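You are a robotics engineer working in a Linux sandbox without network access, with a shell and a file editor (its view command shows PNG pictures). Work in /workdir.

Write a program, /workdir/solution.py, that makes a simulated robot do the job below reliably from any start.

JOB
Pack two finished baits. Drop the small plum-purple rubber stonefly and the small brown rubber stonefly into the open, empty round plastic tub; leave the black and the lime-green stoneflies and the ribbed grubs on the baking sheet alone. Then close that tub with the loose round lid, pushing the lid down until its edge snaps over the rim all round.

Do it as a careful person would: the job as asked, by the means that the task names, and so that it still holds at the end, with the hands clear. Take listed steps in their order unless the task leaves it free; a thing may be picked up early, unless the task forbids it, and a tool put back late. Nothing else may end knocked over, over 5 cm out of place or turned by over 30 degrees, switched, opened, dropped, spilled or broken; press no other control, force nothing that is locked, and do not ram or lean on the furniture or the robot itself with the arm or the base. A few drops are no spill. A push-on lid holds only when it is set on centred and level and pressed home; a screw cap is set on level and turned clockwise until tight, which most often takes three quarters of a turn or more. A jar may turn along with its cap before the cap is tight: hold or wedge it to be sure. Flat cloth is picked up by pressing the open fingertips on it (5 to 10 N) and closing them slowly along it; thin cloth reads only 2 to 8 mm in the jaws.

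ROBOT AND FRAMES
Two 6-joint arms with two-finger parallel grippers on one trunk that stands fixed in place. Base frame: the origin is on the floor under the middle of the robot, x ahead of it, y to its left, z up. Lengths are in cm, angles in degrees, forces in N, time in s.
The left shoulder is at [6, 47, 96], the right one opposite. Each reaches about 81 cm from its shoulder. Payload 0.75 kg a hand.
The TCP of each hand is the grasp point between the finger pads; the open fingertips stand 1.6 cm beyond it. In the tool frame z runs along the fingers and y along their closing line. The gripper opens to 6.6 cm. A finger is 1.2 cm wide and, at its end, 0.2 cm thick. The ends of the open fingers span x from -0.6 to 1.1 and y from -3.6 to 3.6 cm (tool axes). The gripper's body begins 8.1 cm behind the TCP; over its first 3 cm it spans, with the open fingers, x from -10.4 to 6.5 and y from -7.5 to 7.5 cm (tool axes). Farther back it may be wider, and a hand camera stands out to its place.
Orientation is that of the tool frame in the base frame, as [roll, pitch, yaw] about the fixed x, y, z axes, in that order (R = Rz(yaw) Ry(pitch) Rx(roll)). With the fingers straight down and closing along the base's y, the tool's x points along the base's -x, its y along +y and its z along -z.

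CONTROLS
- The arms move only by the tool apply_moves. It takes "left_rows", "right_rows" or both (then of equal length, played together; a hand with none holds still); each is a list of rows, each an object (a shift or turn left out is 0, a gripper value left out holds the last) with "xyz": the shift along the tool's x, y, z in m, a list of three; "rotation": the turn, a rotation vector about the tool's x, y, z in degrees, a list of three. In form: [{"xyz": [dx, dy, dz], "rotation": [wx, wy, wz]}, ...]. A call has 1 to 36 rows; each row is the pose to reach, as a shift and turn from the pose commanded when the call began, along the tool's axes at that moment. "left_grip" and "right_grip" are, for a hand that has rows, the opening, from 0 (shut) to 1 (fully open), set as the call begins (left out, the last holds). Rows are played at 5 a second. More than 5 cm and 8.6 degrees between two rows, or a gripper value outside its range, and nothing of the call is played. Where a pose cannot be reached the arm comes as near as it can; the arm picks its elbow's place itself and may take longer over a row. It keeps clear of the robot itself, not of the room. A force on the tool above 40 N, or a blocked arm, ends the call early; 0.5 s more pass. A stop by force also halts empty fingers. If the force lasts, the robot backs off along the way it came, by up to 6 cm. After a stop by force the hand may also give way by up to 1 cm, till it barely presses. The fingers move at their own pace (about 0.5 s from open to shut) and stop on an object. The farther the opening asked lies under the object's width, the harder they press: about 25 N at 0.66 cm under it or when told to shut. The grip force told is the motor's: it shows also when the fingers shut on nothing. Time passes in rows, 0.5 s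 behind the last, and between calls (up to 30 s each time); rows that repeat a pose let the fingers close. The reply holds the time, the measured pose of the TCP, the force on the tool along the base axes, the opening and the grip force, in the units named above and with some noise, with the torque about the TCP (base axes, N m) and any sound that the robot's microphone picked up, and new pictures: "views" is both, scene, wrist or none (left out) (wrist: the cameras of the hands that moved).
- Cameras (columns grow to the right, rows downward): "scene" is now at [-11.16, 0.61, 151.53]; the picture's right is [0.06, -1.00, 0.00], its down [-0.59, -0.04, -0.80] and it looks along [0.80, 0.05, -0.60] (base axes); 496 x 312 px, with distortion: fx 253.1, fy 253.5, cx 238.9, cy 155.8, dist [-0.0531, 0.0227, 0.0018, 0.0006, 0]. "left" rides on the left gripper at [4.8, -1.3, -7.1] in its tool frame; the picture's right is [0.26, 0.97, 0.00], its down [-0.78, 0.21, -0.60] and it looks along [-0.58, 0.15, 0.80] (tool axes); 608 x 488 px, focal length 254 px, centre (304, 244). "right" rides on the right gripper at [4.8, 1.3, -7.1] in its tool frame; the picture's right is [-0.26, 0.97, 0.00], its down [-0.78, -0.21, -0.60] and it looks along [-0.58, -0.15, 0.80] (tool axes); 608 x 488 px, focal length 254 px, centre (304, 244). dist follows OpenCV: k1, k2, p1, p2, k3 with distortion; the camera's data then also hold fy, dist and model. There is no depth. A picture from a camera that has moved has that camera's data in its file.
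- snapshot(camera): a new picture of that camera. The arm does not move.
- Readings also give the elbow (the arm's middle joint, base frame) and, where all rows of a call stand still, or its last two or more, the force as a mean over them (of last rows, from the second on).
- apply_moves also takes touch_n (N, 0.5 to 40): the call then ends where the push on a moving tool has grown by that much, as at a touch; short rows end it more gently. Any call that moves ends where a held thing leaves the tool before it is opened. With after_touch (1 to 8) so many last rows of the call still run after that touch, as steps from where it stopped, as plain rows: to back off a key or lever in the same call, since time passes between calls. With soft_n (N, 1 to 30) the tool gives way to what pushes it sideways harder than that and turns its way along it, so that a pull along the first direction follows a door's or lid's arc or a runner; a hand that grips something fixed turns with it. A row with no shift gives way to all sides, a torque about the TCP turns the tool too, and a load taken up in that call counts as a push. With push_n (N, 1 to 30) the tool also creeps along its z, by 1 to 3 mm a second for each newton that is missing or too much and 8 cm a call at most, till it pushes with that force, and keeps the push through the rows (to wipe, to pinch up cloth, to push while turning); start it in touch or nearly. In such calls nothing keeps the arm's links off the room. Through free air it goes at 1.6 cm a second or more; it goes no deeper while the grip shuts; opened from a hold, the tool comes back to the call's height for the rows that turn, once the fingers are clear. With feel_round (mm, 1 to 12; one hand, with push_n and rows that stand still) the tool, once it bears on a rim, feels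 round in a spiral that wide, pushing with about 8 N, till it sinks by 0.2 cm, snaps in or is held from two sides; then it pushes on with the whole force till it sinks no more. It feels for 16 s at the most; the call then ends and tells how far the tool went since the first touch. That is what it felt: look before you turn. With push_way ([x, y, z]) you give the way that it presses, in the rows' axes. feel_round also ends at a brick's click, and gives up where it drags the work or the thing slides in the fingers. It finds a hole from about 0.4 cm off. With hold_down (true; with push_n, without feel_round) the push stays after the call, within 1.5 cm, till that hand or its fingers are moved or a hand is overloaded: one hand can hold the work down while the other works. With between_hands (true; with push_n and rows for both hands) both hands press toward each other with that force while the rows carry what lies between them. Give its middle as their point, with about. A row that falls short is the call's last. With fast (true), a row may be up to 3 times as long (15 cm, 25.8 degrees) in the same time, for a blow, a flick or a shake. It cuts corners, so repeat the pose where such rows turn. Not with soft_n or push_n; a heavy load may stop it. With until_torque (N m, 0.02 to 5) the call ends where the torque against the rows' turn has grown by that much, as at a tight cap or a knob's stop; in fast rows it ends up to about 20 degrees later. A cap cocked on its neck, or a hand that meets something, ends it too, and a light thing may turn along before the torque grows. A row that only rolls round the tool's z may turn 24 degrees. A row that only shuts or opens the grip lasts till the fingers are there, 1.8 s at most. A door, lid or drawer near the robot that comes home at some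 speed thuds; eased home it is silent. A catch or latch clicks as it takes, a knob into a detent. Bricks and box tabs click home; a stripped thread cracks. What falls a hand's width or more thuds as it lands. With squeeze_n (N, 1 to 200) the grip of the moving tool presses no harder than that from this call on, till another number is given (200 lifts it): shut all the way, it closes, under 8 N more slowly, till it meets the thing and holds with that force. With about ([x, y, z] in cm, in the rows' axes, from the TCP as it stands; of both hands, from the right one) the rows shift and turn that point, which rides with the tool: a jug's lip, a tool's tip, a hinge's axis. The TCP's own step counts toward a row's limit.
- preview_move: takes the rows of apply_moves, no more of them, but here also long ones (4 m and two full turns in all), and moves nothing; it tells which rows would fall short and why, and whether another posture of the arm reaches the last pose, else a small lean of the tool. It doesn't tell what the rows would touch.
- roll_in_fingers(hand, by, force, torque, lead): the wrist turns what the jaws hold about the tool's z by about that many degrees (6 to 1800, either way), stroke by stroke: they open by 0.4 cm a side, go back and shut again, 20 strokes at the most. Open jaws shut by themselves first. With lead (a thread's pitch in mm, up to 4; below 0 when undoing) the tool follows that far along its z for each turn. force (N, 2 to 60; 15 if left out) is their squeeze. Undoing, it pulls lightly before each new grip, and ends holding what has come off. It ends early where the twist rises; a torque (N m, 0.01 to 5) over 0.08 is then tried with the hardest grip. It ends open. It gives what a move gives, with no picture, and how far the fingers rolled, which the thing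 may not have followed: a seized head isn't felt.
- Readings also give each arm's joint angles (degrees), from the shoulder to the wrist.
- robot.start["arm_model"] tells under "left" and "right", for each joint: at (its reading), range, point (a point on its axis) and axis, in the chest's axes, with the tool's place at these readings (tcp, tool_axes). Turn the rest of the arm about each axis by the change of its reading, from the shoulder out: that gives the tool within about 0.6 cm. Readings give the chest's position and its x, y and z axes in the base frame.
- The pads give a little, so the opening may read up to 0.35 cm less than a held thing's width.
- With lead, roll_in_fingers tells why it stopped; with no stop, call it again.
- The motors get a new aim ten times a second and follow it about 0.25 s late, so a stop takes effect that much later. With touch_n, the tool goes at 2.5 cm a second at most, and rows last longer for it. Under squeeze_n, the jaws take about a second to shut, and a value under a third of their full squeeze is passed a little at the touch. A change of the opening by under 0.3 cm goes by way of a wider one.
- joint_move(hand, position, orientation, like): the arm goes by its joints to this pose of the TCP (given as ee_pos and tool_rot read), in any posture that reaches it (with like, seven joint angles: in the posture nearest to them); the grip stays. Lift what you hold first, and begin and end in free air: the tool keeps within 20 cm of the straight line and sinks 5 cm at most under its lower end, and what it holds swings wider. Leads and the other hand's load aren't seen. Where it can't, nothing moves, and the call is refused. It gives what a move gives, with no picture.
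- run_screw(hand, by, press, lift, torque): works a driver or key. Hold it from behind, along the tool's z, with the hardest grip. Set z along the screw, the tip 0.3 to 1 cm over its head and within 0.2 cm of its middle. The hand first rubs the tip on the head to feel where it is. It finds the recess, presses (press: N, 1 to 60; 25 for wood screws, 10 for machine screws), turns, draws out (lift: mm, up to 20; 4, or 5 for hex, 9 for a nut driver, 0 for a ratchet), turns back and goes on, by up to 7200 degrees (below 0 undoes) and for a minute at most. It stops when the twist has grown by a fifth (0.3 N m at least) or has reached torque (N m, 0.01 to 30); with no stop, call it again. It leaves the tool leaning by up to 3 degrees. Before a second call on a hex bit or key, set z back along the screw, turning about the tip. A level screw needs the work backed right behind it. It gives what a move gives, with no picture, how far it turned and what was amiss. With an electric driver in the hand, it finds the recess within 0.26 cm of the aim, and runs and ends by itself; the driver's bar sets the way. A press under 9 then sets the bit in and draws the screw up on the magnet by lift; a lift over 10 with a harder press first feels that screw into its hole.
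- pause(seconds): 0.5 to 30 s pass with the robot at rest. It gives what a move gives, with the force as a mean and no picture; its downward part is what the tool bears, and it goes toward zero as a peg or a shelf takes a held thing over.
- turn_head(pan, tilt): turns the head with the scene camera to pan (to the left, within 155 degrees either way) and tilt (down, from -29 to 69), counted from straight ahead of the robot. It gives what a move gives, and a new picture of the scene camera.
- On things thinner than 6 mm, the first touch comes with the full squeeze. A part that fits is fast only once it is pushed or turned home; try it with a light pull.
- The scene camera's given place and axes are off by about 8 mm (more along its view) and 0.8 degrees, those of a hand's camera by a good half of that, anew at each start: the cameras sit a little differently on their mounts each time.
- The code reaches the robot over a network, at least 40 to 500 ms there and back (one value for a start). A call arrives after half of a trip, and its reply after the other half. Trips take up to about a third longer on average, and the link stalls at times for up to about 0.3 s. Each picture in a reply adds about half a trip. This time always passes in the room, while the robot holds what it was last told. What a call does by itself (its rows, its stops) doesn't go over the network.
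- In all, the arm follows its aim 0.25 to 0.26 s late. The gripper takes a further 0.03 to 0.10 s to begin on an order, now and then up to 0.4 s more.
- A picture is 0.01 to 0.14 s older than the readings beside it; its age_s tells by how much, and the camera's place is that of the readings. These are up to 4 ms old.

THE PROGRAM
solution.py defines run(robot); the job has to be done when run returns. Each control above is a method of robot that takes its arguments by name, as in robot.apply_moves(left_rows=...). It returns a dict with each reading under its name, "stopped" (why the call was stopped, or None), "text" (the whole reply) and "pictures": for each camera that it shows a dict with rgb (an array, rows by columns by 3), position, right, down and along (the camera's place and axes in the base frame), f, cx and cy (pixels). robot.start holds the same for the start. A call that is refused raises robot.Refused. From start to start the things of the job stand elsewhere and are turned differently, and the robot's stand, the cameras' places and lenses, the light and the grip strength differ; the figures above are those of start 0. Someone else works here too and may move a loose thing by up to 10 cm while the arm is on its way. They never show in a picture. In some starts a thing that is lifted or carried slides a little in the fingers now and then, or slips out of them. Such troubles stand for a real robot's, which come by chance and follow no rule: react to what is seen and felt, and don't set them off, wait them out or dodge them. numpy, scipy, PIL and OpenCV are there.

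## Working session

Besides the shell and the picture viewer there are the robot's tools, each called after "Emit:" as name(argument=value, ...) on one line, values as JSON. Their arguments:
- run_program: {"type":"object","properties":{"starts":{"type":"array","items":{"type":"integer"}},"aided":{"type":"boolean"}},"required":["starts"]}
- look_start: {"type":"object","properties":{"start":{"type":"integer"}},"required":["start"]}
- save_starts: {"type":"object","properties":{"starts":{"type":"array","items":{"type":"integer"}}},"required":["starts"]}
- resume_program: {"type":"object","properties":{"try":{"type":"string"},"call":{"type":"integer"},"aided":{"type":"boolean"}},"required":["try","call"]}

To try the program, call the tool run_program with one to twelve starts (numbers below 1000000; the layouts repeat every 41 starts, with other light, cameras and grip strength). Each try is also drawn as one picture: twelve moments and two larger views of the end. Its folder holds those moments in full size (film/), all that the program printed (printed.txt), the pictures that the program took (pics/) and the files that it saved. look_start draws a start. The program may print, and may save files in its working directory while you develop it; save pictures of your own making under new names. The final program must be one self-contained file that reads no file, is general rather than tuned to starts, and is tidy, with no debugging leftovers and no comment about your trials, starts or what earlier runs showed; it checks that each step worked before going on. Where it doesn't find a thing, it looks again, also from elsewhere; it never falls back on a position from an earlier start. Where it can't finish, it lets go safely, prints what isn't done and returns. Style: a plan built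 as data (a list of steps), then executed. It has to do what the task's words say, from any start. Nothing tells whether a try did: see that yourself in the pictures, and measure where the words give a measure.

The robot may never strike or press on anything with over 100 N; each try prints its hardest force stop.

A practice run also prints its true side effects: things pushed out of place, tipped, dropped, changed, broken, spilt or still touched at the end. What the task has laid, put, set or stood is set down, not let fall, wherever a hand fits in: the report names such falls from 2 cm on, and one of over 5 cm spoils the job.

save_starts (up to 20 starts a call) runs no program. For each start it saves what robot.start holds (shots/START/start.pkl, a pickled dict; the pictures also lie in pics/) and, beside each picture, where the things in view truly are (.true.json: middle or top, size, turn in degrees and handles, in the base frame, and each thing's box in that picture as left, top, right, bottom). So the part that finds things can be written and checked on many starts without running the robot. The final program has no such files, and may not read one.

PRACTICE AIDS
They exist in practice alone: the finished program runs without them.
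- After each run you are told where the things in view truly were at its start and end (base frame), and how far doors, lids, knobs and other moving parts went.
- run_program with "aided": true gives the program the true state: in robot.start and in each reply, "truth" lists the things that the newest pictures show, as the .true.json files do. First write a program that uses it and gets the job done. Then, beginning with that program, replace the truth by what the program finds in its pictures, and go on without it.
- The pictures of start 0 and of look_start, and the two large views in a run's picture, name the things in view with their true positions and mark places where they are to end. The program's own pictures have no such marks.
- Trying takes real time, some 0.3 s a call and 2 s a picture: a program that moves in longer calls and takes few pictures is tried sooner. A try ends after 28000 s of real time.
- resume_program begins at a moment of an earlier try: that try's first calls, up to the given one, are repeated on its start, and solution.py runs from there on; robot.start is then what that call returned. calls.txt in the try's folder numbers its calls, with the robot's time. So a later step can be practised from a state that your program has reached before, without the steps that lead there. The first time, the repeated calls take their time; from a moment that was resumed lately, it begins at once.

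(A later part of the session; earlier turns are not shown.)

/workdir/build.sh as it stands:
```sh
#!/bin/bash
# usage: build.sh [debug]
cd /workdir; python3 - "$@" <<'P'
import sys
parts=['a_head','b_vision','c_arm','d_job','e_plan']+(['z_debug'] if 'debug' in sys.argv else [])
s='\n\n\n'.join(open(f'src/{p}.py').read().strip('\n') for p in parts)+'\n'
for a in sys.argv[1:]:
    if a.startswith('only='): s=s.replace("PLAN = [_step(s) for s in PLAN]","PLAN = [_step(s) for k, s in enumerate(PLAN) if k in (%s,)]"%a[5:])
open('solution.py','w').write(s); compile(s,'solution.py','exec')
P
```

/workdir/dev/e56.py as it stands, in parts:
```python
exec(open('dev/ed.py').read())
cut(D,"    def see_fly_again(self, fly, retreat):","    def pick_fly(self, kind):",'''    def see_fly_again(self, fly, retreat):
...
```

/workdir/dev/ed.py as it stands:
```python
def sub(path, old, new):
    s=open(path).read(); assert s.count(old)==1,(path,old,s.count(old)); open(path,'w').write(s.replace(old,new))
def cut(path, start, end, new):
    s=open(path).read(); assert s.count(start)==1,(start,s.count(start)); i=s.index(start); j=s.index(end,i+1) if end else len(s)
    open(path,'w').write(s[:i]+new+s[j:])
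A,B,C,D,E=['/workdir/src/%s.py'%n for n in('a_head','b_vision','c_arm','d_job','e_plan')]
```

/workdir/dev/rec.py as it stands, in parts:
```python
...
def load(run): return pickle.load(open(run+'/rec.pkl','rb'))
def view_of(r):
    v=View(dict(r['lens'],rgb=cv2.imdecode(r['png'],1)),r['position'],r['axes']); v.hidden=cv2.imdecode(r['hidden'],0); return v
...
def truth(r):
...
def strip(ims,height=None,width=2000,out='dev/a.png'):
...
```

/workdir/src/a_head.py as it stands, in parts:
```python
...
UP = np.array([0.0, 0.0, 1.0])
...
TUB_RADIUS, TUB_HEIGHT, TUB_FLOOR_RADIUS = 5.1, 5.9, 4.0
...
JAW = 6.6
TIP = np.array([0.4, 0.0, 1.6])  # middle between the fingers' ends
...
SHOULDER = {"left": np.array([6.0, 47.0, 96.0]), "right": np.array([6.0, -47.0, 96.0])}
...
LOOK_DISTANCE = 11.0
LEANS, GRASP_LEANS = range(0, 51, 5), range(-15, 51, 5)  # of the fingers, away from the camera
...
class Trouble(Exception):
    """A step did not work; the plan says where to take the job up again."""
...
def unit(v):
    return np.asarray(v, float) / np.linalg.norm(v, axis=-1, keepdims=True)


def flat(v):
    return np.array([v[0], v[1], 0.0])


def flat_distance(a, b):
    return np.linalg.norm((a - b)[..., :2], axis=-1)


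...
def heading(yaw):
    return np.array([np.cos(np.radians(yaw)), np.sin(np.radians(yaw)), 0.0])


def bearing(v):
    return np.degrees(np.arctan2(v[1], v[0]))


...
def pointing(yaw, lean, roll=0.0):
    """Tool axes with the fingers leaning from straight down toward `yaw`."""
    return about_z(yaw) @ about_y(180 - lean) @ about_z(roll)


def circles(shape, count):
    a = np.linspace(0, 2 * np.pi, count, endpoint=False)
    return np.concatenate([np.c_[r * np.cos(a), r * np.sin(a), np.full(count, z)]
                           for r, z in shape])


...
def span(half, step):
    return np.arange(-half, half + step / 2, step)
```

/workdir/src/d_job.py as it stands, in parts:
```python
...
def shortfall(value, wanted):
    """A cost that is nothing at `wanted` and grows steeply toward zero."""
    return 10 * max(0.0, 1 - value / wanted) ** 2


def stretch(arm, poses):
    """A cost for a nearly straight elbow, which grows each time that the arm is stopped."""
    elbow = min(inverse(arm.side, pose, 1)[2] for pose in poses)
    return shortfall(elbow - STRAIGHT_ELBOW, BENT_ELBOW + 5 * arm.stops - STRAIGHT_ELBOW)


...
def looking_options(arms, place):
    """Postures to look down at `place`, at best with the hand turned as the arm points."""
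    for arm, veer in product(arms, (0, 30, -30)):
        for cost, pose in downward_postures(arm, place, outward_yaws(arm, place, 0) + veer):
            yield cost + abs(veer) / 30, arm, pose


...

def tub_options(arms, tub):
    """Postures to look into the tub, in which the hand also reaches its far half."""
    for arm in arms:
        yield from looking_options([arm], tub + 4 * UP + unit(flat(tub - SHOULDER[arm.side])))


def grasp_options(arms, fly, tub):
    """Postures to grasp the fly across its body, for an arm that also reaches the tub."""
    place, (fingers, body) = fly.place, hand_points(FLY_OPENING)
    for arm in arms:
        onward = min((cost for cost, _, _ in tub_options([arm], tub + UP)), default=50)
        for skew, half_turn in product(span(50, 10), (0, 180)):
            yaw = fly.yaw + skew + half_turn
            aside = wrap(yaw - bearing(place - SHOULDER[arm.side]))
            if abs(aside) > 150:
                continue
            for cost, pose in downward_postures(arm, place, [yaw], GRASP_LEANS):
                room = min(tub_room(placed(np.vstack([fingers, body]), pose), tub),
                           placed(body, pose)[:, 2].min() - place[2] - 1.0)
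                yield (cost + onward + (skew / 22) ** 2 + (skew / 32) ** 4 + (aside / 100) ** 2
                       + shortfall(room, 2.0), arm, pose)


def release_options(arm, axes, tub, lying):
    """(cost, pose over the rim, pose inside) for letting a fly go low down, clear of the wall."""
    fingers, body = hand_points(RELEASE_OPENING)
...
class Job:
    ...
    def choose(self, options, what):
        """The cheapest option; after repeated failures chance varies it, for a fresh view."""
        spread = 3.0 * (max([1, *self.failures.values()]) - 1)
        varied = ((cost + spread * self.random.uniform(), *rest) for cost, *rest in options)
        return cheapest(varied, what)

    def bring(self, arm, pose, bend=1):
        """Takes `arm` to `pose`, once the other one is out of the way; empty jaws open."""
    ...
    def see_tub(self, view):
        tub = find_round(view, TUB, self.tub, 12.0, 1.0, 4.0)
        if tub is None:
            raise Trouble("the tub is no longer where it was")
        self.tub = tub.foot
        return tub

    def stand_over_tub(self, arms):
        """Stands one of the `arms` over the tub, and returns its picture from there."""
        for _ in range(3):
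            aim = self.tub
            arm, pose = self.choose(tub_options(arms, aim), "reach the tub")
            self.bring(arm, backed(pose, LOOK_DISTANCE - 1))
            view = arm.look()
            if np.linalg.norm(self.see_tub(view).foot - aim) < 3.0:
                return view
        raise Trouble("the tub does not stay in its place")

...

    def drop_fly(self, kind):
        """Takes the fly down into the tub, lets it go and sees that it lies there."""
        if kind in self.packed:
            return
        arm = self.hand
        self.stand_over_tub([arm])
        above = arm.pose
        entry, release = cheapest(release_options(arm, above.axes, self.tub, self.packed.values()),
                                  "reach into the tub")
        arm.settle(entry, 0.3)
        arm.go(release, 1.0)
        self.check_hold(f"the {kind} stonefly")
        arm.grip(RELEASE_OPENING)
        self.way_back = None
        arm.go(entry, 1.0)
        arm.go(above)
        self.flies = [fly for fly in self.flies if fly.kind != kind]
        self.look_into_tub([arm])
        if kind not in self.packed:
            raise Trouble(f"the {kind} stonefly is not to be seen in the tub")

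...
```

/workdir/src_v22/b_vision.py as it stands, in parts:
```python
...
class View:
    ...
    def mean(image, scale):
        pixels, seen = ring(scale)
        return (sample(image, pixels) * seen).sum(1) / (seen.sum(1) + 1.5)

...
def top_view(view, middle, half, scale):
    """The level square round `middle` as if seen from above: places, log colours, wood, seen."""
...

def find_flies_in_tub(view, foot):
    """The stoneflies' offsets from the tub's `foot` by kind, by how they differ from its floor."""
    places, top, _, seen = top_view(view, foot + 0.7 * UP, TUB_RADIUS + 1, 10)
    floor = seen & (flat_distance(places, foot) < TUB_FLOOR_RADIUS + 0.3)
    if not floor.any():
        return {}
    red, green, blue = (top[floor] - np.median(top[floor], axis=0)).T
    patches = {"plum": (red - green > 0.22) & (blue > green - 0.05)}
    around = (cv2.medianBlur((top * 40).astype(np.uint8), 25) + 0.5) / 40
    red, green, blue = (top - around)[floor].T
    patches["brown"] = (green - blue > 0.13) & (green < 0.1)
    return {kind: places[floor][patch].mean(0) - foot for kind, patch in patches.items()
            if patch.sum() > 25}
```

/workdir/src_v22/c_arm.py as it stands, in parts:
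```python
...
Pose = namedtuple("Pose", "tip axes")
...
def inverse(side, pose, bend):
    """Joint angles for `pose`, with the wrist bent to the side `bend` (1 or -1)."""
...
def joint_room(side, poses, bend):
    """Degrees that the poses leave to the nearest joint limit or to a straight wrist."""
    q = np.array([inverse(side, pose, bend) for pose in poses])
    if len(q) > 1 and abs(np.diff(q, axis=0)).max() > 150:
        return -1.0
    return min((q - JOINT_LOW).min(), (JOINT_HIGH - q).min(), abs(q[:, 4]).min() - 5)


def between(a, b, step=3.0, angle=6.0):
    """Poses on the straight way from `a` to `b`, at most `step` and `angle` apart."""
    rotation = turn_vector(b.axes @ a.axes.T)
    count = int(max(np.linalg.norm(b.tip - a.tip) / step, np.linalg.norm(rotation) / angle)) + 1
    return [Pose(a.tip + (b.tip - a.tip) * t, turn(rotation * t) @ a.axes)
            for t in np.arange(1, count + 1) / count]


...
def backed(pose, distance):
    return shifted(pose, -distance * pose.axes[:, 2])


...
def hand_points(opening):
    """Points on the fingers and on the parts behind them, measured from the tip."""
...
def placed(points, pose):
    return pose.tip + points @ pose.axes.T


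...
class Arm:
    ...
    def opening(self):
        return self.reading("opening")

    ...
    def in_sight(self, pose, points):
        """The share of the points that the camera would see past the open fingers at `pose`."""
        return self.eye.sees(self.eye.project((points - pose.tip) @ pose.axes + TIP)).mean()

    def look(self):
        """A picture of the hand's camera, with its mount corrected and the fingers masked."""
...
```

```bash
cd /workdir; cat dev/t_intub.py; cat > dev/mk_tubset.py <<'P'
import glob,pickle,os
out=[]
for run in sorted(glob.glob('runs/0[6-9]*')):
    if not os.path.exists(run+'/rec.pkl'): continue
    try: R=pickle.load(open(run+'/rec.pkl','rb'))
    except Exception as e: print(run,e); continue
    for r in R:
        if r['f']=='find_flies_in_tub' and r['truth']: r['run']=run; out.append(r)
print(len(out)); pickle.dump(out,open('dev/tubset.pkl','wb'))
P
python3 dev/mk_tubset.py
```

```text
import sys; sys.path.insert(0,'/workdir/dev')
from rec import *
import glob
from scipy.ndimage import median_filter
if not os.path.exists('dev/intub.pkl') or 'new' in sys.argv:
    C=[]
    for run in sorted(glob.glob('runs/02[89]*')+glob.glob('runs/03[01]*')+glob.glob('runs/0[5-9]*')):
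        if not os.path.exists(run+'/rec.pkl'): continue
        for r in load(run):
            if r['f']!='find_flies_in_tub': continue
            T=truth(r)
            if 'tub' not in T or T['tub'].get('tilt'): continue
            inside={k for k in('plum','brown') if k in T and flat_distance(np.array(T[k]['centre']),np.array(T['tub']['centre']))<4.5}
            if r['opening']<1.5: continue
            foot=r['args'][0]; places,top,_,seen=top_view(view_of(r),foot+0.7*UP,6,10)
            C.append((run[5:],r['n'],inside,flat_distance(places,foot),top,seen))
    pickle.dump(C,open('dev/intub.pkl','wb'))
C=pickle.load(open('dev/intub.pkl','rb')); print(len(C))
for mode,R,tp,tb,tg in(('g',3.8,.3,.13,-.1),('g',4.3,.3,.13,-.1),('g',4.6,.3,.13,-.1),('g',4.3,.22,.1,0.0),('g',4.3,.22,.13,0.1),('g',4.3,.18,.16,0.3),('l',4.3,.22,.1,0.0),('l',4.3,.18,.13,0.1)):
    S=[]
    for run,n,inside,away,top,seen in C:
        floor=seen&(away<R)
        base=np.median(top[floor],axis=0) if mode=='g' else cv2.medianBlur((top*40).astype(np.uint8),25)[floor]/40+1/80
        red,green,blue=(top[floor]-base).T
        S.append(('plum' in inside,'brown' in inside,((red-green>tp)&(blue>green-0.05)).sum(),((green-blue>tb)&(green<tg)).sum()))
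    s=np.array(S); print(mode,R,tp,tb,tg,*['%s in %s out %s'%('pb'[k],np.sort(s[s[:,k]==1,2+k])[:5],np.sort(s[s[:,k]==0,2+k])[-4:]) for k in(0,1)])
ims=[]
for run,n,inside,away,top,seen in C:
    floor=seen&(away<3.8); red,green,blue=(top[floor]-np.median(top[floor],axis=0)).T
    p,b=((red-green>.3)&(blue>green-0.05)).sum(),((green-blue>.13)&(green<-.1)).sum()
    if ('plum' in inside)!=(p>30) or ('brown' in inside)!=(b>30) or ('plum' not in inside and p>3) or ('brown' not in inside and b>3):
        im=cv2.resize(np.clip(np.exp(top)-5,0,255).astype(np.uint8)[...,::-1],None,fx=2,fy=2); cv2.circle(im,(121,121),76,(0,255,0),1)
        cv2.putText(im,'%s %d %s p%d b%d'%(run.replace('_start','/'),n,''.join(k[0] for k in inside),p,b),(2,14),0,0.5,(0,255,255),1); ims.append(im)
strip(ims)
458
```

```bash
cd /workdir; cat > dev/t_tub2.py <<'P'
import sys; sys.path.insert(0,'/workdir/dev')
from rec import *
R=pickle.load(open('dev/tubset.pkl','rb')); C=[]
for r in R:
    T=truth(r)
    if 'tub' not in T or T['tub'].get('tilt'): continue
    inside={k for k in('plum','brown') if k in T and flat_distance(np.array(T[k]['centre']),np.array(T['tub']['centre']))<4.5}
    foot=r['args'][0]; v=view_of(r); places,top,_,seen=top_view(v,foot+0.7*UP,TUB_RADIUS+1,10)
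    t=(foot[2]+TUB_HEIGHT-places[...,2:])/(v.position[2]-places[...,2:])
    rim=flat_distance(places+t*(v.position-places),foot)
    C.append((r['run'][5:],r['n'],inside,flat_distance(places,foot),top,seen,rim,r['step']))
pickle.dump(C,open('dev/intub2.pkl','wb')); print(len(C))
P
python3 dev/t_tub2.py; cat > dev/t_tub3.py <<'P'
import sys; sys.path.insert(0,'/workdir/dev')
from rec import *
C=pickle.load(open('dev/intub2.pkl','rb')); ims=[]; S=[]
for run,n,inside,away,top,seen,rim,step in C:
    floor=seen&(away<4.3); op=(rim<4.9)[floor]
    red,green,blue=(top[floor]-np.median(top[floor],axis=0)).T
    P=(red-green>0.22)&(blue>green-0.05)
    around=(cv2.medianBlur((top*40).astype(np.uint8),25)+0.5)/40
    red,green,blue=(top-around)[floor].T
    B=(green-blue>0.13)&(green<0.1)
    s=('plum' in inside,'brown' in inside,P.sum(),B.sum(),(P&op).sum(),(B&op).sum(),op.mean()*100); S.append(s)
    if (s[0] and s[4]<40) or (s[1] and s[5]<40) or (not s[0] and s[2]>8) or (not s[1] and s[3]>8):
        im=cv2.resize(np.clip(np.exp(top)-5,0,255).astype(np.uint8)[...,::-1],None,fx=2,fy=2)
        cs,_=cv2.findContours(cv2.resize((floor&(rim<4.9)).astype(np.uint8),None,fx=2,fy=2),0,1); cv2.drawContours(im,cs,-1,(0,255,0),1)
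        cv2.putText(im,'%s %d %s'%(run.replace('_start','/'),n,''.join(k[0] for k in inside)),(2,14),0,0.5,(0,255,255),1); cv2.putText(im,'p%d b%d / p%d b%d'%s[2:6],(2,30),0,0.5,(0,255,255),1); ims.append(im)
s=np.array(S); print(len(ims), np.percentile(s[:,6],[0,5,25,50,75]))
for k in (0,1):
    for o in (2,4): print('pb'[k],o,'in',np.sort(s[s[:,k]==1,o+k])[:12],'out',np.sort(s[s[:,k]==0,o+k])[-6:])
strip(ims[:40])
P
python3 dev/t_tub3.py
```

```text
458
16 [11.63 49.51 80.97 94.02 99.67]
p 2 in [ 0.  0.  0.  0.  0.  7. 32. 42. 54. 56. 82. 85.] out [0. 0. 0. 0. 0. 0.]
p 4 in [ 0.  0.  0.  0.  0.  0.  0.  0.  0.  8. 20. 42.] out [0. 0. 0. 0. 0. 0.]
b 2 in [  6.  14.  50.  60.  76.  86.  91.  98. 107. 108. 108. 112.] out [ 4.  9.  9. 10. 11. 32.]
b 4 in [  0.   0.  47.  48.  60.  61.  73.  86.  91. 107. 108. 108.] out [ 0.  0.  1.  2.  9. 10.]
```

View /workdir/dev/a.png

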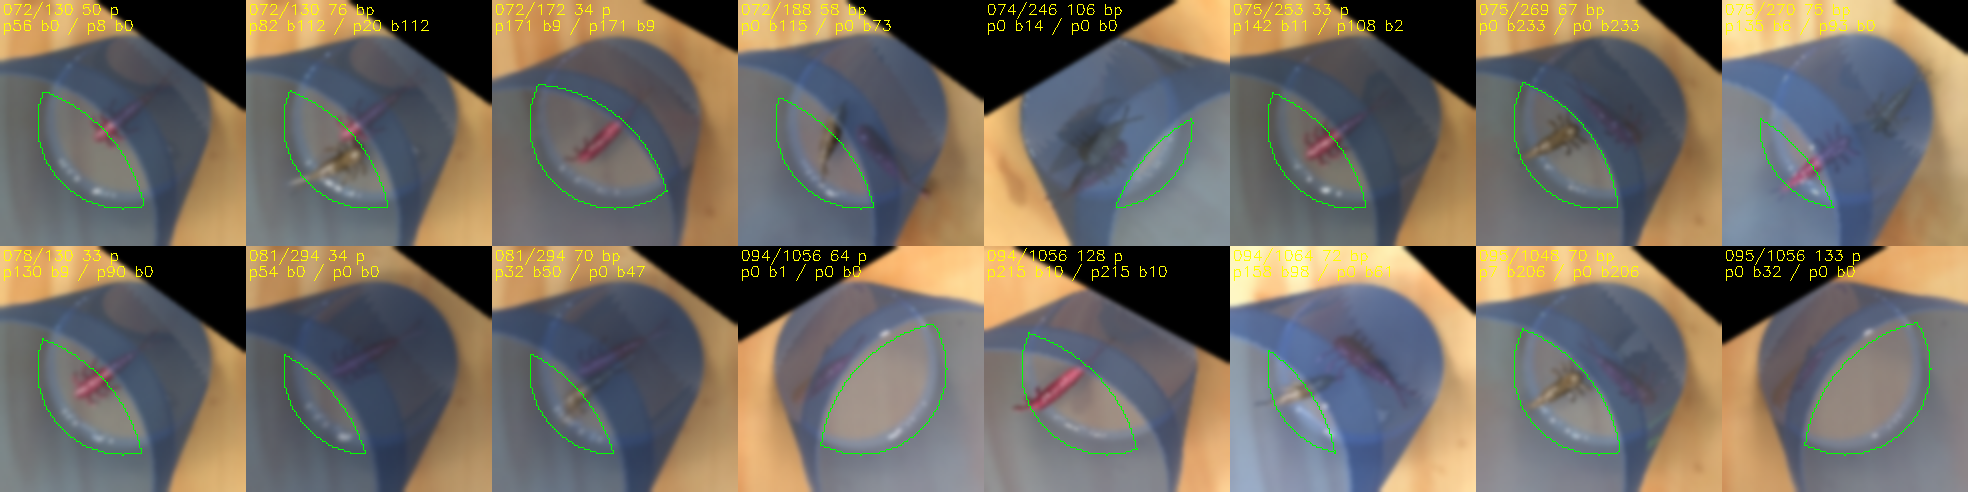

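```bash
cd /workdir; for r in runs/075_start270 runs/074_start246; do echo $r; grep -n "TROUBLE\|==\|in_tub" $r/log.txt | cut -c1-150 | head -50; done; ls -d runs/*start270
```

```text
runs/075_start270
1:== find the things
15:== look into the tub
22:    find_flies_in_tub {} 0.0s
23:== pick up the plum stonefly
39:!! TROUBLE the plum stonefly is no longer where it was
43:== find the things
53:== look into the tub
61:    find_flies_in_tub {} 0.0s
62:== pick up the plum stonefly
91:== drop the plum stonefly
112:    find_flies_in_tub {'plum': '[ 2.4 -1.9  0.7]'} 0.0s
113:== pick up the brown stonefly
139:== drop the brown stonefly
160:    find_flies_in_tub {'plum': '[ 2.5 -1.9  0.7]'} 0.0s
161:!! TROUBLE the brown stonefly is not to be seen in the tub
162:== find the things
172:== look into the tub
179:    find_flies_in_tub {'plum': '[ 1.7 -0.9  0.7]', 'brown': '[-0.6  2.4  0.7]'} 0.0s
180:== pick up the plum stonefly
181:== drop the plum stonefly
182:== pick up the brown stonefly
183:== drop the brown stonefly
184:== slide the lid near the edge
201:== slide the lid over the edge
234:== pinch the lid
257:== hook the lid on the tub
286:== let the lid down
300:== look at the lid
313:== level the lid
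314:== keep the tub in its place
315:== press the lid home
runs/074_start246
1:== find the things
17:== look into the tub
28:    find_flies_in_tub {} 0.0s
29:== pick up the plum stonefly
47:!! TROUBLE the plum stonefly is no longer where it was
48:== find the things
58:== look into the tub
68:    find_flies_in_tub {} 0.0s
69:== pick up the plum stonefly
86:!! TROUBLE the plum stonefly is no longer where it was
87:== find the things
97:== look into the tub
107:    find_flies_in_tub {} 0.0s
108:== pick up the plum stonefly
147:== drop the plum stonefly
168:    find_flies_in_tub {'plum': '[ 2.1 -1.   0.7]'} 0.0s
169:== pick up the brown stonefly
193:== drop the brown stonefly
216:    find_flies_in_tub {'plum': '[ 2.  -0.6  0.7]', 'brown': '[ 1.1 -0.8  0.7]'} 0.0s
217:== slide the lid near the edge
218:!! TROUBLE no posture to look there
219:== find the things
229:== look into the tub
239:    find_flies_in_tub {'plum': '[ 2.  -0.6  0.7]', 'brown': '[ 1.  -0.7  0.7]'} 0.0s
240:== pick up the plum stonefly
241:== drop the plum stonefly
242:== pick up the brown stonefly
243:== drop the brown stonefly
244:== slide the lid near the edge
245:!! TROUBLE no posture to look there
246:== find the things
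256:== look into the tub
262:    find_flies_in_tub {'plum': '[ 2.  -0.7  0.7]', 'brown': '[ 1.  -0.8  0.7]'} 0.0s
263:== pick up the plum stonefly
264:== drop the plum stonefly
265:== pick up the brown stonefly
266:== drop the brown stonefly
267:== slide the lid near the edge
268:!! TROUBLE no posture to look there
269:== find the things
279:== look into the tub
286:    find_flies_in_tub {} 0.0s
287:== pick up the plum stonefly
288:== drop the plum stonefly
289:== pick up the brown stonefly
290:== drop the brown stonefly
291:== slide the lid near the edge
292:!! TROUBLE no posture to look there
293:== find the things
303:== look into the tub
runs/075_start270
```

```bash
cd /workdir; cat > dev/e57.py <<'P'
exec(open('dev/ed.py').read())
sub(B,'''def find_flies_in_tub(view, foot):
    """The stoneflies' offsets from the tub's `foot` by kind, by how they differ from its floor."""
''','''def through_opening(camera, places, foot):
    """Which of the `places` in the tub are seen from `camera` with no wall between."""
    share = (foot[2] + TUB_HEIGHT - places[..., 2:]) / (camera[2] - places[..., 2:])
    return flat_distance(places + share * (camera - places), foot) < TUB_RADIUS - 0.2


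def find_flies_in_tub(view, foot):
    """The stoneflies' offsets from the tub's `foot` by kind, by how they differ from its floor.

    Behind the blue wall plum may look brown, so brown counts only in the opening.
    """
''')
sub(B,'''    patches["brown"] = (green - blue > 0.13) & (green < 0.1)
''','''    patches["brown"] = ((green - blue > 0.13) & (green < 0.1)
                        & through_opening(view.position, places[floor], foot))
''')
cut(D,"def tub_options(arms, tub):","def grasp_options",'''def tub_options(arms, tub):
    """Postures to look at the tub, from which the hand also reaches its far half."""
    for arm in arms:
        place = tub + 4 * UP + unit(flat(tub - SHOULDER[arm.side]))
        for cost, _, pose in looking_options([arm], place):
            yield cost, arm, backed(pose, LOOK_DISTANCE - 1)


def peering_options(arms, tub):
    """Postures that show all of the tub, and its floor through the opening."""
    outline = tub + circles(((TUB_RADIUS + 0.5, 0.0), (TUB_RADIUS + 0.5, TUB_HEIGHT)), 24)
    floor = tub + circles(((TUB_FLOOR_RADIUS - 0.5, 0.7),), 24)
    for arm, lean, roll, short in product(arms, LEANS, span(150, 50), range(-3, 13, 3)):
        yaw = bearing(tub - SHOULDER[arm.side])
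        axes, camera = pointing(yaw, lean, roll), tub - short * heading(yaw) + 22 * UP
        pose = Pose(camera + axes @ (TIP - arm.eye.position), axes)
        room = joint_room(arm.side, [pose], 1)
        if room > 3:
            hidden = (shortfall(arm.in_sight(pose, outline), 1.0)
                      + shortfall(through_opening(camera, floor, tub).mean(), 1.0))
            yield (shortfall(room, 20) + stretch(arm, [pose]) + (lean / 50) ** 2
                   + abs(roll) / 300 + 3 * hidden, arm, pose)


''')
cut(D,"    def stand_over_tub(self, arms):","    def drop_fly",'''    def stand_over_tub(self, arms, options):
        """Stands one of the `arms` over the tub, and returns its picture from there."""
        for _ in range(3):
            aim = self.tub
            self.bring(*self.choose(options(arms, aim), "reach the tub"))
            view = self.hand.look()
            if np.linalg.norm(self.see_tub(view).foot - aim) < 3.0:
                return view
        raise Trouble("the tub does not stay in its place")

    def look_into_tub(self):
        view = self.stand_over_tub(self.arms, peering_options)
        self.packed.update(find_flies_in_tub(view, self.tub))

''')
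sub(D,"        self.stand_over_tub([arm])\n","        self.stand_over_tub([arm], tub_options)\n")
sub(D,'''        self.look_into_tub([arm])
''','''        self.packed.update(find_flies_in_tub(self.stand_over_tub([arm], tub_options), self.tub))
        if kind not in self.packed:
            self.look_into_tub()
''')
P
python3 dev/e57.py && ./build.sh && python3 dev/lint.py; head -30 dev/t_plan.py; ls shots | wc -l
```

```text
1567 lines
import pickle,sys,time,json
exec(''.join(open('src/'+f+'.py').read()+'\n' for f in('a_head','b_vision','c_arm','d_job')))
np.set_printoptions(precision=1,suppress=True,linewidth=200)
class R: pass
for s in map(int,sys.argv[1:]):
    r=R(); r.start=pickle.load(open(f'shots/{s}/start.pkl','rb')); J=Job(r)
    v=View(r.start['pictures']['scene'])
    tub,lid=(find_round(v,sh,WORK_MIDDLE,WORK_RADIUS,0.02,0.3) for sh in (TUB,LID))
    J.tub,J.lid=tub.foot,lid.foot; J.edge=find_front_edge(v,lid.foot,span(70,1.0),40)
    t=time.time(); o=min(carry_options(J.arms,list(J.brink_places()),J.tub,J.edge.inward),key=lambda o:o[0]); hy=min(hook_options(o[1].side,o[2],J.tub,o[4]))[1]
    st=J.lid-2*J.edge.inward+1.2*UP; arm=cheapest(looking_options(J.arms,J.lid-2.5*J.edge.inward),'')[0]
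    so=min(slide_options([arm],st,st+o[3]+4.5*J.edge.inward-J.lid,J.tub),key=lambda o:o[0]); S=o[1].side
    print(s,J.tub[:2],J.lid[:2],'d%.1f'%J.depth_of(J.lid),'cost %.1f'%o[0],S[0],o[2],o[3][:2],o[4],hy,inverse(S,pinch_pose(S,standing(o[3]),o[4]),o[2]).round(),inverse(S,hook_pose(S,standing(J.tub),hy,pinched_lid(S),0.9),o[2]).round(),'| %s %.1f lean %.0f'%(arm.side[0],so[0],np.degrees(np.arccos(-so[2].axes[2,2]))),'%.1fs'%(time.time()-t))
30
```

```bash
cd /workdir; cat > dev/t_peer.py <<'P'
import pickle,sys,time,json,os
exec(''.join(open('src/'+f+'.py').read()+'\n' for f in('a_head','b_vision','c_arm','d_job')))
np.set_printoptions(precision=1,suppress=True,linewidth=200)
class R: pass
r=R(); r.start=pickle.load(open('shots/%s/start.pkl'%sorted(os.listdir('shots'))[0],'rb')); J=Job(r)
fing,body=hand_points(JAW)
for x,y in [(28,14),(33,14),(33,0),(36,-6),(40,-9),(40,8),(45,-7),(46,1),(48.5,1),(52,0),(55,3),(57,8),(45,20),(30,28)]:
    tub=np.array([x,y,94.]); t=time.time(); O=list(peering_options(J.arms,tub)); dt=time.time()-t
    if not O: print(x,y,'none'); continue
    c,arm,pose=min(O,key=lambda o:o[0]); cam=pose.tip+pose.axes@(arm.eye.position-TIP)
    floor=tub+circles(((3.5,0.7),),24); outline = tub + circles(((TUB_RADIUS + 0.5, 0.0), (TUB_RADIUS + 0.5, TUB_HEIGHT)), 24)
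    T=list(tub_options(J.arms,tub))
    print(x,y,arm.side,'cost %.1f'%c,inverse(arm.side,pose,1).round(),'tip',pose.tip-tub,'lean %.0f'%np.degrees(np.arccos(-pose.axes[2,2])),'open %.2f sight %.2f'%(through_opening(cam,floor,tub).mean(),arm.in_sight(pose,outline)),'body low %.1f'%(placed(body,pose)[:,2].min()-94),'%.1fs'%dt,len(T))
P
python3 dev/t_peer.py
```

```text
28 14 left cost 0.0 [-54.   3.  80.  -0.  92.   2.] tip [ 0.6  1.4 13.8] lean 5 open 1.00 sight 0.98 body low 20.6 0.3s 43
33 14 left cost 0.0 [-49.   9.  72.  -0.  94.   2.] tip [ 0.5  1.5 13.8] lean 5 open 1.00 sight 0.98 body low 20.6 0.3s 41
33 0 left cost 0.5 [-64.  23.  52.   1.  91.  47.] tip [-3.7  1.4 14.6] lean 15 open 1.00 sight 0.96 body low 20.1 0.3s 48
36 -6 right cost 0.1 [52. 16. 62.  0. 88. -2.] tip [-0.4 -2.7 14.8] lean 15 open 1.00 sight 1.00 body low 20.4 0.2s 46
40 -9 right cost 0.1 [46. 19. 57.  0. 94. -2.] tip [-1.1 -3.2 14.3] lean 10 open 1.00 sight 0.98 body low 20.5 0.2s 38
40 8 left cost 0.1 [-47.  18.  59.  -0.  89.   2.] tip [-0.7  2.8 14.8] lean 15 open 1.00 sight 1.00 body low 20.4 0.3s 40
45 -7 right cost 0.7 [ 44.  23.  57.   1.  80. 148.] tip [-0.1 -1.7 12.3] lean 20 open 1.00 sight 0.98 body low 17.0 0.3s 32
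46 1 left cost 0.8 [ -47.   26.   53.   -1.   75. -148.] tip [-1.4  3.3 12.3] lean 25 open 1.00 sight 1.00 body low 15.5 0.2s 34
48.5 1 left cost 0.9 [ -46.   21.   64.   -1.   65. -148.] tip [-3.   4.8 12.3] lean 30 open 1.00 sight 1.00 body low 14.1 0.2s 29
52 0 left cost 1.0 [ -44.   26.   57.   -1.   62. -148.] tip [-2.5  4.1 12.4] lean 35 open 1.00 sight 1.00 body low 12.8 0.2s 20
55 3 left cost 1.0 [ -40.   27.   56.   -1.   62. -148.] tip [-2.8  3.9 12.4] lean 35 open 1.00 sight 1.00 body low 12.8 0.1s 12
57 8 left cost 0.9 [ -36.   24.   58.   -1.   68. -148.] tip [-3.8  4.2 12.3] lean 30 open 1.00 sight 1.00 body low 14.1 0.1s 13
45 20 left cost 0.0 [-33.  20.  56.  -0.  99.   2.] tip [ 0.   1.6 13.8] lean 5 open 1.00 sight 0.98 body low 20.6 0.2s 33
30 28 left cost 0.0 [-36. -14.  99.  -0.  90.   3.] tip [ 0.1  1.6 13.8] lean 5 open 1.00 sight 0.98 body low 20.6 0.2s 33
```

```bash
cd /workdir; python3 - <<'P'
exec(open('dev/ed.py').read())
sub(D,"+ abs(roll) / 300 + 3 * hidden, arm, pose)","+ abs(roll) / 150 + 2 * hidden, arm, pose)")
P
python3 dev/t_peer.py; ./build.sh debug
```

```text
28 14 left cost 0.0 [-54.   3.  80.  -0.  92.   2.] tip [ 0.6  1.4 13.8] lean 5 open 1.00 sight 0.98 body low 20.6 0.3s 43
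33 14 left cost 0.0 [-49.   9.  72.  -0.  94.   2.] tip [ 0.5  1.5 13.8] lean 5 open 1.00 sight 0.98 body low 20.6 0.2s 41
33 0 left cost 0.6 [-64.  23.  52.   1.  91.  47.] tip [-3.7  1.4 14.6] lean 15 open 1.00 sight 0.96 body low 20.1 0.2s 48
36 -6 right cost 0.1 [52. 19. 58.  0. 94. -2.] tip [-0.8 -3.3 14.3] lean 10 open 1.00 sight 0.96 body low 20.5 0.3s 46
40 -9 right cost 0.0 [46. 19. 57.  0. 94. -2.] tip [-1.1 -3.2 14.3] lean 10 open 1.00 sight 0.98 body low 20.5 0.2s 38
40 8 left cost 0.1 [-47.  21.  54.  -0.  95.   2.] tip [-1.1  3.3 14.3] lean 10 open 1.00 sight 0.96 body low 20.5 0.2s 40
45 -7 right cost 1.2 [ 44.  23.  57.   1.  80. 148.] tip [-0.1 -1.7 12.3] lean 20 open 1.00 sight 0.98 body low 17.0 0.1s 32
46 1 left cost 1.3 [ -47.   26.   53.   -1.   75. -148.] tip [-1.4  3.3 12.3] lean 25 open 1.00 sight 1.00 body low 15.5 0.1s 34
48.5 1 left cost 1.4 [ -46.   21.   64.   -1.   65. -148.] tip [-3.   4.8 12.3] lean 30 open 1.00 sight 1.00 body low 14.1 0.2s 29
52 0 left cost 1.5 [ -44.   26.   57.   -1.   62. -148.] tip [-2.5  4.1 12.4] lean 35 open 1.00 sight 1.00 body low 12.8 0.2s 20
55 3 left cost 1.5 [ -40.   27.   56.   -1.   62. -148.] tip [-2.8  3.9 12.4] lean 35 open 1.00 sight 1.00 body low 12.8 0.1s 12
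57 8 left cost 1.4 [ -36.   24.   58.   -1.   68. -148.] tip [-3.8  4.2 12.3] lean 30 open 1.00 sight 1.00 body low 14.1 0.1s 13
45 20 left cost 0.0 [-33.  20.  56.  -0.  99.   2.] tip [ 0.   1.6 13.8] lean 5 open 1.00 sight 0.98 body low 20.6 0.2s 33
30 28 left cost 0.0 [-36. -14.  99.  -0.  90.   3.] tip [ 0.1  1.6 13.8] lean 5 open 1.00 sight 0.98 body low 20.6 0.2s 33
```

Emit:
run_program(starts=[270,1097,1070,1071,1072,1073,1074,1075,1076,1077,1078,1079], aided=true)

```text
start 270: the program ran to its end; ended at 267 s after 146 calls; force stops 0; side effects: none; picture: runs/096_start270/film.png
truly, at the start (base frame, cm): plum stonefly middle [36.9, -6.8, 94.3], turned 129.0 degrees; bait tub middle [45.2, -7.5, 97.0], turned 93.0 degrees; brown stonefly middle [44.4, 14.3, 94.3], turned -133.0 degrees; tub lid middle [42.0, -25.0, 94.6], turned -90.0 degrees; hook drawer middle [43.6, -9.6, 83.5], slid to 0.0 (shut 0.0, open 30.0); jug cap middle [61.9, -3.0, 101.2], turned -90.0 degrees; tub lid middle [62.9, -5.3, 99.9], turned -90.0 degrees; plastisol puck middle [62.9, -5.3, 96.7], turned -90.0 degrees; bait tub middle [62.9, -5.3, 97.4], turned -90.0 degrees
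truly, at the end (base frame, cm): plum stonefly middle [45.5, -4.9, 94.7], turned -132.0 degrees; bait tub middle [44.3, -6.6, 97.0], turned 95.0 degrees; brown stonefly middle [46.0, -7.9, 94.7], turned 130.0 degrees; tool drawer middle [43.6, -52.4, 83.5], slid to 0.0 (shut 0.0, open 30.0)
truly, parts that move: hook drawer slides from 0 (shut) to 300 (open) mm: 0 at the start, 0 to 0 on the way, 0 at the end; tool drawer slides from 0 (shut) to 300 (open) mm: 0 at the start, 0 to 0 on the way, 0 at the end
done

start 1097: the program ran to its end; ended at 294 s after 168 calls; force stops 0; side effects: none; picture: runs/096_start1097/film.png
truly, at the start (base frame, cm): plum stonefly middle [50.7, 20.5, 94.3], turned 36.0 degrees; bait tub middle [48.5, 1.2, 97.0], turned 2.0 degrees; brown stonefly middle [57.4, 13.5, 94.3], turned 26.0 degrees; tool drawer middle [58.6, -47.4, 83.5], slid to 0.0 (shut 0.0, open 30.0); tub lid middle [57.0, -20.0, 94.6], turned -90.0 degrees
truly, at the end (base frame, cm): bait tub middle [45.2, 1.1, 97.0], turned 12.0 degrees; tool drawer middle [58.6, -47.4, 83.5], slid to 0.0 (shut 0.0, open 30.0)
truly, parts that move: tool drawer slides from 0 (shut) to 300 (open) mm: 0 at the start, 0 to 0 on the way, 0 at the end; hook drawer slides from 0 (shut) to 300 (open) mm: 0 at the start, 0 to 0 on the way, 0 at the end
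pick up the brown stonefly: the brown stonefly has been moved
done

start 1070: the program ran to its end; ended at 261 s after 150 calls; force stops 0; side effects: none; picture: runs/096_start1070/film.png
truly, at the start (base frame, cm): bait tub middle [33.8, 14.1, 97.0], turned 176.0 degrees; brown stonefly middle [30.9, 28.4, 94.3], turned -129.0 degrees; tool drawer middle [43.6, -32.4, 83.5], slid to 0.0 (shut 0.0, open 30.0); jug cap middle [61.9, 17.0, 101.2], turned -90.0 degrees; tub lid middle [62.9, 14.7, 99.9], turned -90.0 degrees; plastisol puck middle [62.9, 14.7, 96.7], turned -90.0 degrees; bait tub middle [62.9, 14.7, 97.4], turned -90.0 degrees; hook drawer middle [43.6, 10.4, 83.5], slid to 0.0 (shut 0.0, open 30.0); tub lid middle [42.0, -5.0, 94.6], turned -90.0 degrees; chartreuse bottle cap middle [56.0, -82.0, 108.0], turned -90.0 degrees
truly, at the end (base frame, cm): bait tub middle [32.5, 14.8, 97.0], turned 176.0 degrees; tub lid middle [32.5, 14.8, 99.6], turned -89.0 degrees; tool drawer middle [43.6, -32.4, 83.5], slid to 0.0 (shut 0.0, open 30.0); chartreuse bottle cap middle [56.0, -82.0, 108.0], turned -90.0 degrees
truly, parts that move: tool drawer slides from 0 (shut) to 300 (open) mm: 0 at the start, 0 to 0 on the way, 0 at the end; hook drawer slides from 0 (shut) to 300 (open) mm: 0 at the start, 0 to 0 on the way, 0 at the end
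done

start 1071: the program ran to its end; ended at 241 s after 135 calls; force stops 0; side effects: none; picture: runs/096_start1071/film.png
truly, at the start (base frame, cm): plum stonefly middle [41.5, 26.0, 94.3], turned 174.0 degrees; bait tub middle [37.1, 4.8, 97.0], turned -169.0 degrees; brown stonefly middle [46.3, 28.4, 94.3], turned -71.0 degrees; tool drawer middle [43.6, -37.4, 83.5], slid to 0.0 (shut 0.0, open 30.0); jug cap middle [61.9, 12.0, 101.2], turned -90.0 degrees; tub lid middle [62.9, 9.7, 99.9], turned -90.0 degrees; hook drawer middle [43.6, 5.4, 83.5], slid to 0.0 (shut 0.0, open 30.0); tub lid middle [42.0, -10.0, 94.6], turned -90.0 degrees; plastisol puck middle [62.9, 9.7, 96.7], turned -90.0 degrees; bait tub middle [62.9, 9.7, 97.4], turned -90.0 degrees
truly, at the end (base frame, cm): bait tub middle [35.6, 6.3, 97.0], turned -171.0 degrees; tool drawer middle [43.6, -37.4, 83.5], slid to 0.0 (shut 0.0, open 30.0); tub lid middle [35.6, 6.3, 99.6], turned -90.0 degrees
truly, parts that move: tool drawer slides from 0 (shut) to 300 (open) mm: 0 at the start, 0 to 0 on the way, 0 at the end; hook drawer slides from 0 (shut) to 300 (open) mm: 0 at the start, 0 to 0 on the way, 0 at the end
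done

start 1072: the program ran to its end; ended at 276 s after 151 calls; force stops 0; side effects: none; picture: runs/096_start1072/film.png
truly, at the start (base frame, cm): plum stonefly middle [44.4, 24.1, 94.3], turned -50.0 degrees; bait tub middle [43.7, 8.8, 97.0], turned -90.0 degrees; brown stonefly middle [34.0, 28.6, 94.3], turned 35.0 degrees; tool drawer middle [43.6, -32.4, 83.5], slid to 0.0 (shut 0.0, open 30.0); jug cap middle [61.9, 17.0, 101.2], turned -90.0 degrees; tub lid middle [42.0, -5.0, 94.6], turned -90.0 degrees; hook drawer middle [43.6, 10.4, 83.5], slid to 0.0 (shut 0.0, open 30.0); tub lid middle [62.9, 14.7, 99.9], turned -90.0 degrees; plastisol puck middle [62.9, 14.7, 96.7], turned -90.0 degrees; bait tub middle [62.9, 14.7, 97.4], turned -90.0 degrees; chartreuse bottle cap middle [56.0, -82.0, 108.0], turned -90.0 degrees
truly, at the end (base frame, cm): bait tub middle [42.5, 9.2, 97.0], turned -89.0 degrees; tool drawer middle [43.6, -32.4, 83.5], slid to 0.0 (shut 0.0, open 30.0); tub lid middle [42.5, 9.2, 99.6], turned -71.0 degrees; chartreuse bottle cap middle [56.0, -82.0, 108.0], turned -90.0 degrees
truly, parts that move: tool drawer slides from 0 (shut) to 300 (open) mm: 0 at the start, 0 to 0 on the way, 0 at the end; hook drawer slides from 0 (shut) to 300 (open) mm: 0 at the start, 0 to 0 on the way, 0 at the end
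pick up the plum stonefly: the plum stonefly is no longer where it was
done

start 1073: the program ran to its end; ended at 265 s after 146 calls; force stops 0; side effects: none; picture: runs/096_start1073/film.png
truly, at the start (base frame, cm): plum stonefly middle [44.5, 4.1, 94.3], turned -81.0 degrees; bait tub middle [45.3, -7.5, 97.0], turned -44.0 degrees; tub lid middle [52.0, -25.0, 94.6], turned -90.0 degrees; hook drawer middle [53.6, -9.6, 83.5], slid to 0.0 (shut 0.0, open 30.0)
truly, at the end (base frame, cm): plum stonefly middle [42.9, -8.3, 94.7], turned -73.0 degrees; bait tub middle [43.9, -7.6, 97.0], turned -43.0 degrees; brown stonefly middle [45.3, -9.9, 94.7], turned 112.0 degrees; tool drawer middle [53.6, -52.4, 83.5], slid to 0.0 (shut 0.0, open 30.0)
truly, parts that move: hook drawer slides from 0 (shut) to 300 (open) mm: 0 at the start, 0 to 0 on the way, 0 at the end; tool drawer slides from 0 (shut) to 300 (open) mm: 0 at the start, 0 to 0 on the way, 0 at the end
done

start 1074: the program ran to its end; ended at 310 s after 162 calls; force stops 0; side effects: none; picture: runs/096_start1074/film.png
truly, at the start (base frame, cm): plum stonefly middle [52.8, 20.7, 94.3], turned 42.0 degrees; bait tub middle [50.9, 1.5, 97.0], turned -153.0 degrees; brown stonefly middle [39.9, 12.0, 94.3], turned -160.0 degrees; tub lid middle [52.0, -15.0, 94.6], turned -90.0 degrees
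truly, at the end (base frame, cm): bait tub middle [49.9, 2.4, 97.0], turned -153.0 degrees; tool drawer middle [53.6, -42.4, 83.5], slid to 0.0 (shut 0.0, open 30.0)
truly, parts that move: tool drawer slides from 0 (shut) to 300 (open) mm: 0 at the start, 0 to 0 on the way, 0 at the end; hook drawer slides from 0 (shut) to 300 (open) mm: 0 at the start, 0 to 0 on the way, 0 at the end
done

start 1075: the program ran to its end; ended at 272 s after 150 calls; force stops 0; side effects: none; picture: runs/096_start1075/film.png
truly, at the start (base frame, cm): plum stonefly middle [52.5, 13.5, 94.3], turned -157.0 degrees; bait tub middle [41.6, 12.4, 97.0], turned 7.0 degrees; brown stonefly middle [32.0, 19.1, 94.3], turned 58.0 degrees; tool drawer middle [48.6, -37.4, 83.5], slid to 0.0 (shut 0.0, open 30.0); tub lid middle [47.0, -10.0, 94.6], turned -90.0 degrees; jug cap middle [66.9, 12.0, 101.2], turned -90.0 degrees; hook drawer middle [48.6, 5.4, 83.5], slid to 0.0 (shut 0.0, open 30.0); tub lid middle [67.9, 9.7, 99.9], turned -90.0 degrees; plastisol puck middle [67.9, 9.7, 96.7], turned -90.0 degrees; bait tub middle [67.9, 9.7, 97.4], turned -90.0 degrees
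truly, at the end (base frame, cm): bait tub middle [40.7, 12.4, 97.0], turned 8.0 degrees; tub lid middle [40.7, 12.4, 99.6], turned -81.0 degrees; tool drawer middle [48.6, -37.4, 83.5], slid to 0.0 (shut 0.0, open 30.0)
truly, parts that move: tool drawer slides from 0 (shut) to 300 (open) mm: 0 at the start, 0 to 0 on the way, 0 at the end; hook drawer slides from 0 (shut) to 300 (open) mm: 0 at the start, 0 to 0 on the way, 0 at the end
pick up the plum stonefly: the plum stonefly has been moved
done

start 1076: the program ran to its end; ended at 296 s after 156 calls; force stops 0; side effects: none; picture: runs/096_start1076/film.png
truly, at the start (base frame, cm): plum stonefly middle [41.2, 4.1, 94.3], turned -145.0 degrees; bait tub middle [47.8, -10.4, 97.0], turned -69.0 degrees; brown stonefly middle [37.2, 9.7, 94.3], turned -73.0 degrees; tub lid middle [47.0, -30.0, 94.6], turned -90.0 degrees; hook drawer middle [48.6, -14.6, 83.5], slid to 0.0 (shut 0.0, open 30.0); jug cap middle [66.9, -8.0, 101.2], turned -90.0 degrees; tub lid middle [67.9, -10.3, 99.9], turned -90.0 degrees
truly, at the end (base frame, cm): plum stonefly middle [48.0, -9.7, 94.7], turned -143.0 degrees; bait tub middle [47.3, -10.7, 97.0], turned -68.0 degrees; brown stonefly middle [48.5, -9.3, 95.4], turned -139.0 degrees; tool drawer middle [48.6, -57.4, 83.5], slid to 0.0 (shut 0.0, open 30.0); tub lid middle [47.3, -10.7, 99.6], turned -92.0 degrees
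truly, parts that move: hook drawer slides from 0 (shut) to 300 (open) mm: 0 at the start, 0 to 0 on the way, 0 at the end; tool drawer slides from 0 (shut) to 300 (open) mm: 0 at the start, 0 to 0 on the way, 0 at the end
done

start 1077: the program ran to its end; ended at 258 s after 137 calls; force stops 0; side effects: none; picture: runs/096_start1077/film.png
truly, at the start (base frame, cm): plum stonefly middle [48.7, 27.2, 94.3], turned 152.0 degrees; bait tub middle [37.2, 11.0, 97.0], turned 17.0 degrees; brown stonefly middle [28.8, 22.4, 94.3], turned -106.0 degrees; tool drawer middle [43.6, -32.4, 83.5], slid to 0.0 (shut 0.0, open 30.0); jug cap middle [61.9, 17.0, 101.2], turned -90.0 degrees; tub lid middle [42.0, -5.0, 94.6], turned -90.0 degrees; tub lid middle [62.9, 14.7, 99.9], turned -90.0 degrees; hook drawer middle [43.6, 10.4, 83.5], slid to 0.0 (shut 0.0, open 30.0); plastisol puck middle [62.9, 14.7, 96.7], turned -90.0 degrees; bait tub middle [62.9, 14.7, 97.4], turned -90.0 degrees; chartreuse bottle cap middle [56.0, -82.0, 108.0], turned -90.0 degrees
truly, at the end (base frame, cm): bait tub middle [36.0, 11.8, 97.0], turned 17.0 degrees; tool drawer middle [43.6, -32.4, 83.5], slid to 0.0 (shut 0.0, open 30.0); tub lid middle [36.0, 11.8, 99.6], turned -82.0 degrees; chartreuse bottle cap middle [56.0, -82.0, 108.0], turned -90.0 degrees
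truly, parts that move: tool drawer slides from 0 (shut) to 300 (open) mm: 0 at the start, 0 to 0 on the way, 0 at the end; hook drawer slides from 0 (shut) to 300 (open) mm: 0 at the start, 0 to 0 on the way, 0 at the end
done

start 1078: the program ran to its end; ended at 284 s after 142 calls; force stops 0; side effects: none; picture: runs/096_start1078/film.png
truly, at the start (base frame, cm): plum stonefly middle [42.1, 19.2, 94.3], turned 173.0 degrees; bait tub middle [40.0, 10.3, 97.0], turned -87.0 degrees; brown stonefly middle [41.4, 30.1, 94.3], turned -106.0 degrees; jug cap middle [61.9, 17.0, 101.2], turned -90.0 degrees; tub lid middle [42.0, -5.0, 94.6], turned -90.0 degrees; tool drawer middle [43.6, -32.4, 83.5], slid to 0.0 (shut 0.0, open 30.0); tub lid middle [62.9, 14.7, 99.9], turned -90.0 degrees; hook drawer middle [43.6, 10.4, 83.5], slid to 0.0 (shut 0.0, open 30.0); plastisol puck middle [62.9, 14.7, 96.7], turned -90.0 degrees; bait tub middle [62.9, 14.7, 97.4], turned -90.0 degrees; chartreuse bottle cap middle [56.0, -82.0, 108.0], turned -90.0 degrees
truly, at the end (base frame, cm): bait tub middle [38.8, 10.7, 97.0], turned -84.0 degrees; tool drawer middle [43.6, -32.4, 83.5], slid to 0.0 (shut 0.0, open 30.0); tub lid middle [38.8, 10.7, 99.6], turned -84.0 degrees; chartreuse bottle cap middle [56.0, -82.0, 108.0], turned -90.0 degrees
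truly, parts that move: tool drawer slides from 0 (shut) to 300 (open) mm: 0 at the start, 0 to 0 on the way, 0 at the end; hook drawer slides from 0 (shut) to 300 (open) mm: 0 at the start, 0 to 0 on the way, 0 at the end
done

start 1079: the program ran to its end; ended at 242 s after 136 calls; force stops 0; side effects: none; picture: runs/096_start1079/film.png
truly, at the start (base frame, cm): plum stonefly middle [33.9, 13.0, 94.3], turned -75.0 degrees; bait tub middle [34.0, -8.1, 97.0], turned -121.0 degrees; brown stonefly middle [44.7, 13.6, 94.3], turned 108.0 degrees; tub lid middle [42.0, -25.0, 94.6], turned -90.0 degrees; hook drawer middle [43.6, -9.6, 83.5], slid to 0.0 (shut 0.0, open 30.0); jug cap middle [61.9, -3.0, 101.2], turned -90.0 degrees; tub lid middle [62.9, -5.3, 99.9], turned -90.0 degrees; plastisol puck middle [62.9, -5.3, 96.7], turned -90.0 degrees; bait tub middle [62.9, -5.3, 97.4], turned -90.0 degrees
truly, at the end (base frame, cm): plum stonefly middle [31.7, -7.5, 94.7], turned -75.0 degrees; bait tub middle [32.6, -7.5, 97.0], turned -118.0 degrees; tool drawer middle [43.6, -52.4, 83.5], slid to 0.0 (shut 0.0, open 30.0); tub lid middle [32.6, -7.5, 99.6], turned -90.0 degrees
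truly, parts that move: hook drawer slides from 0 (shut) to 300 (open) mm: 0 at the start, 0 to 0 on the way, 0 at the end; tool drawer slides from 0 (shut) to 300 (open) mm: 0 at the start, 0 to 0 on the way, 0 at the end
done
```

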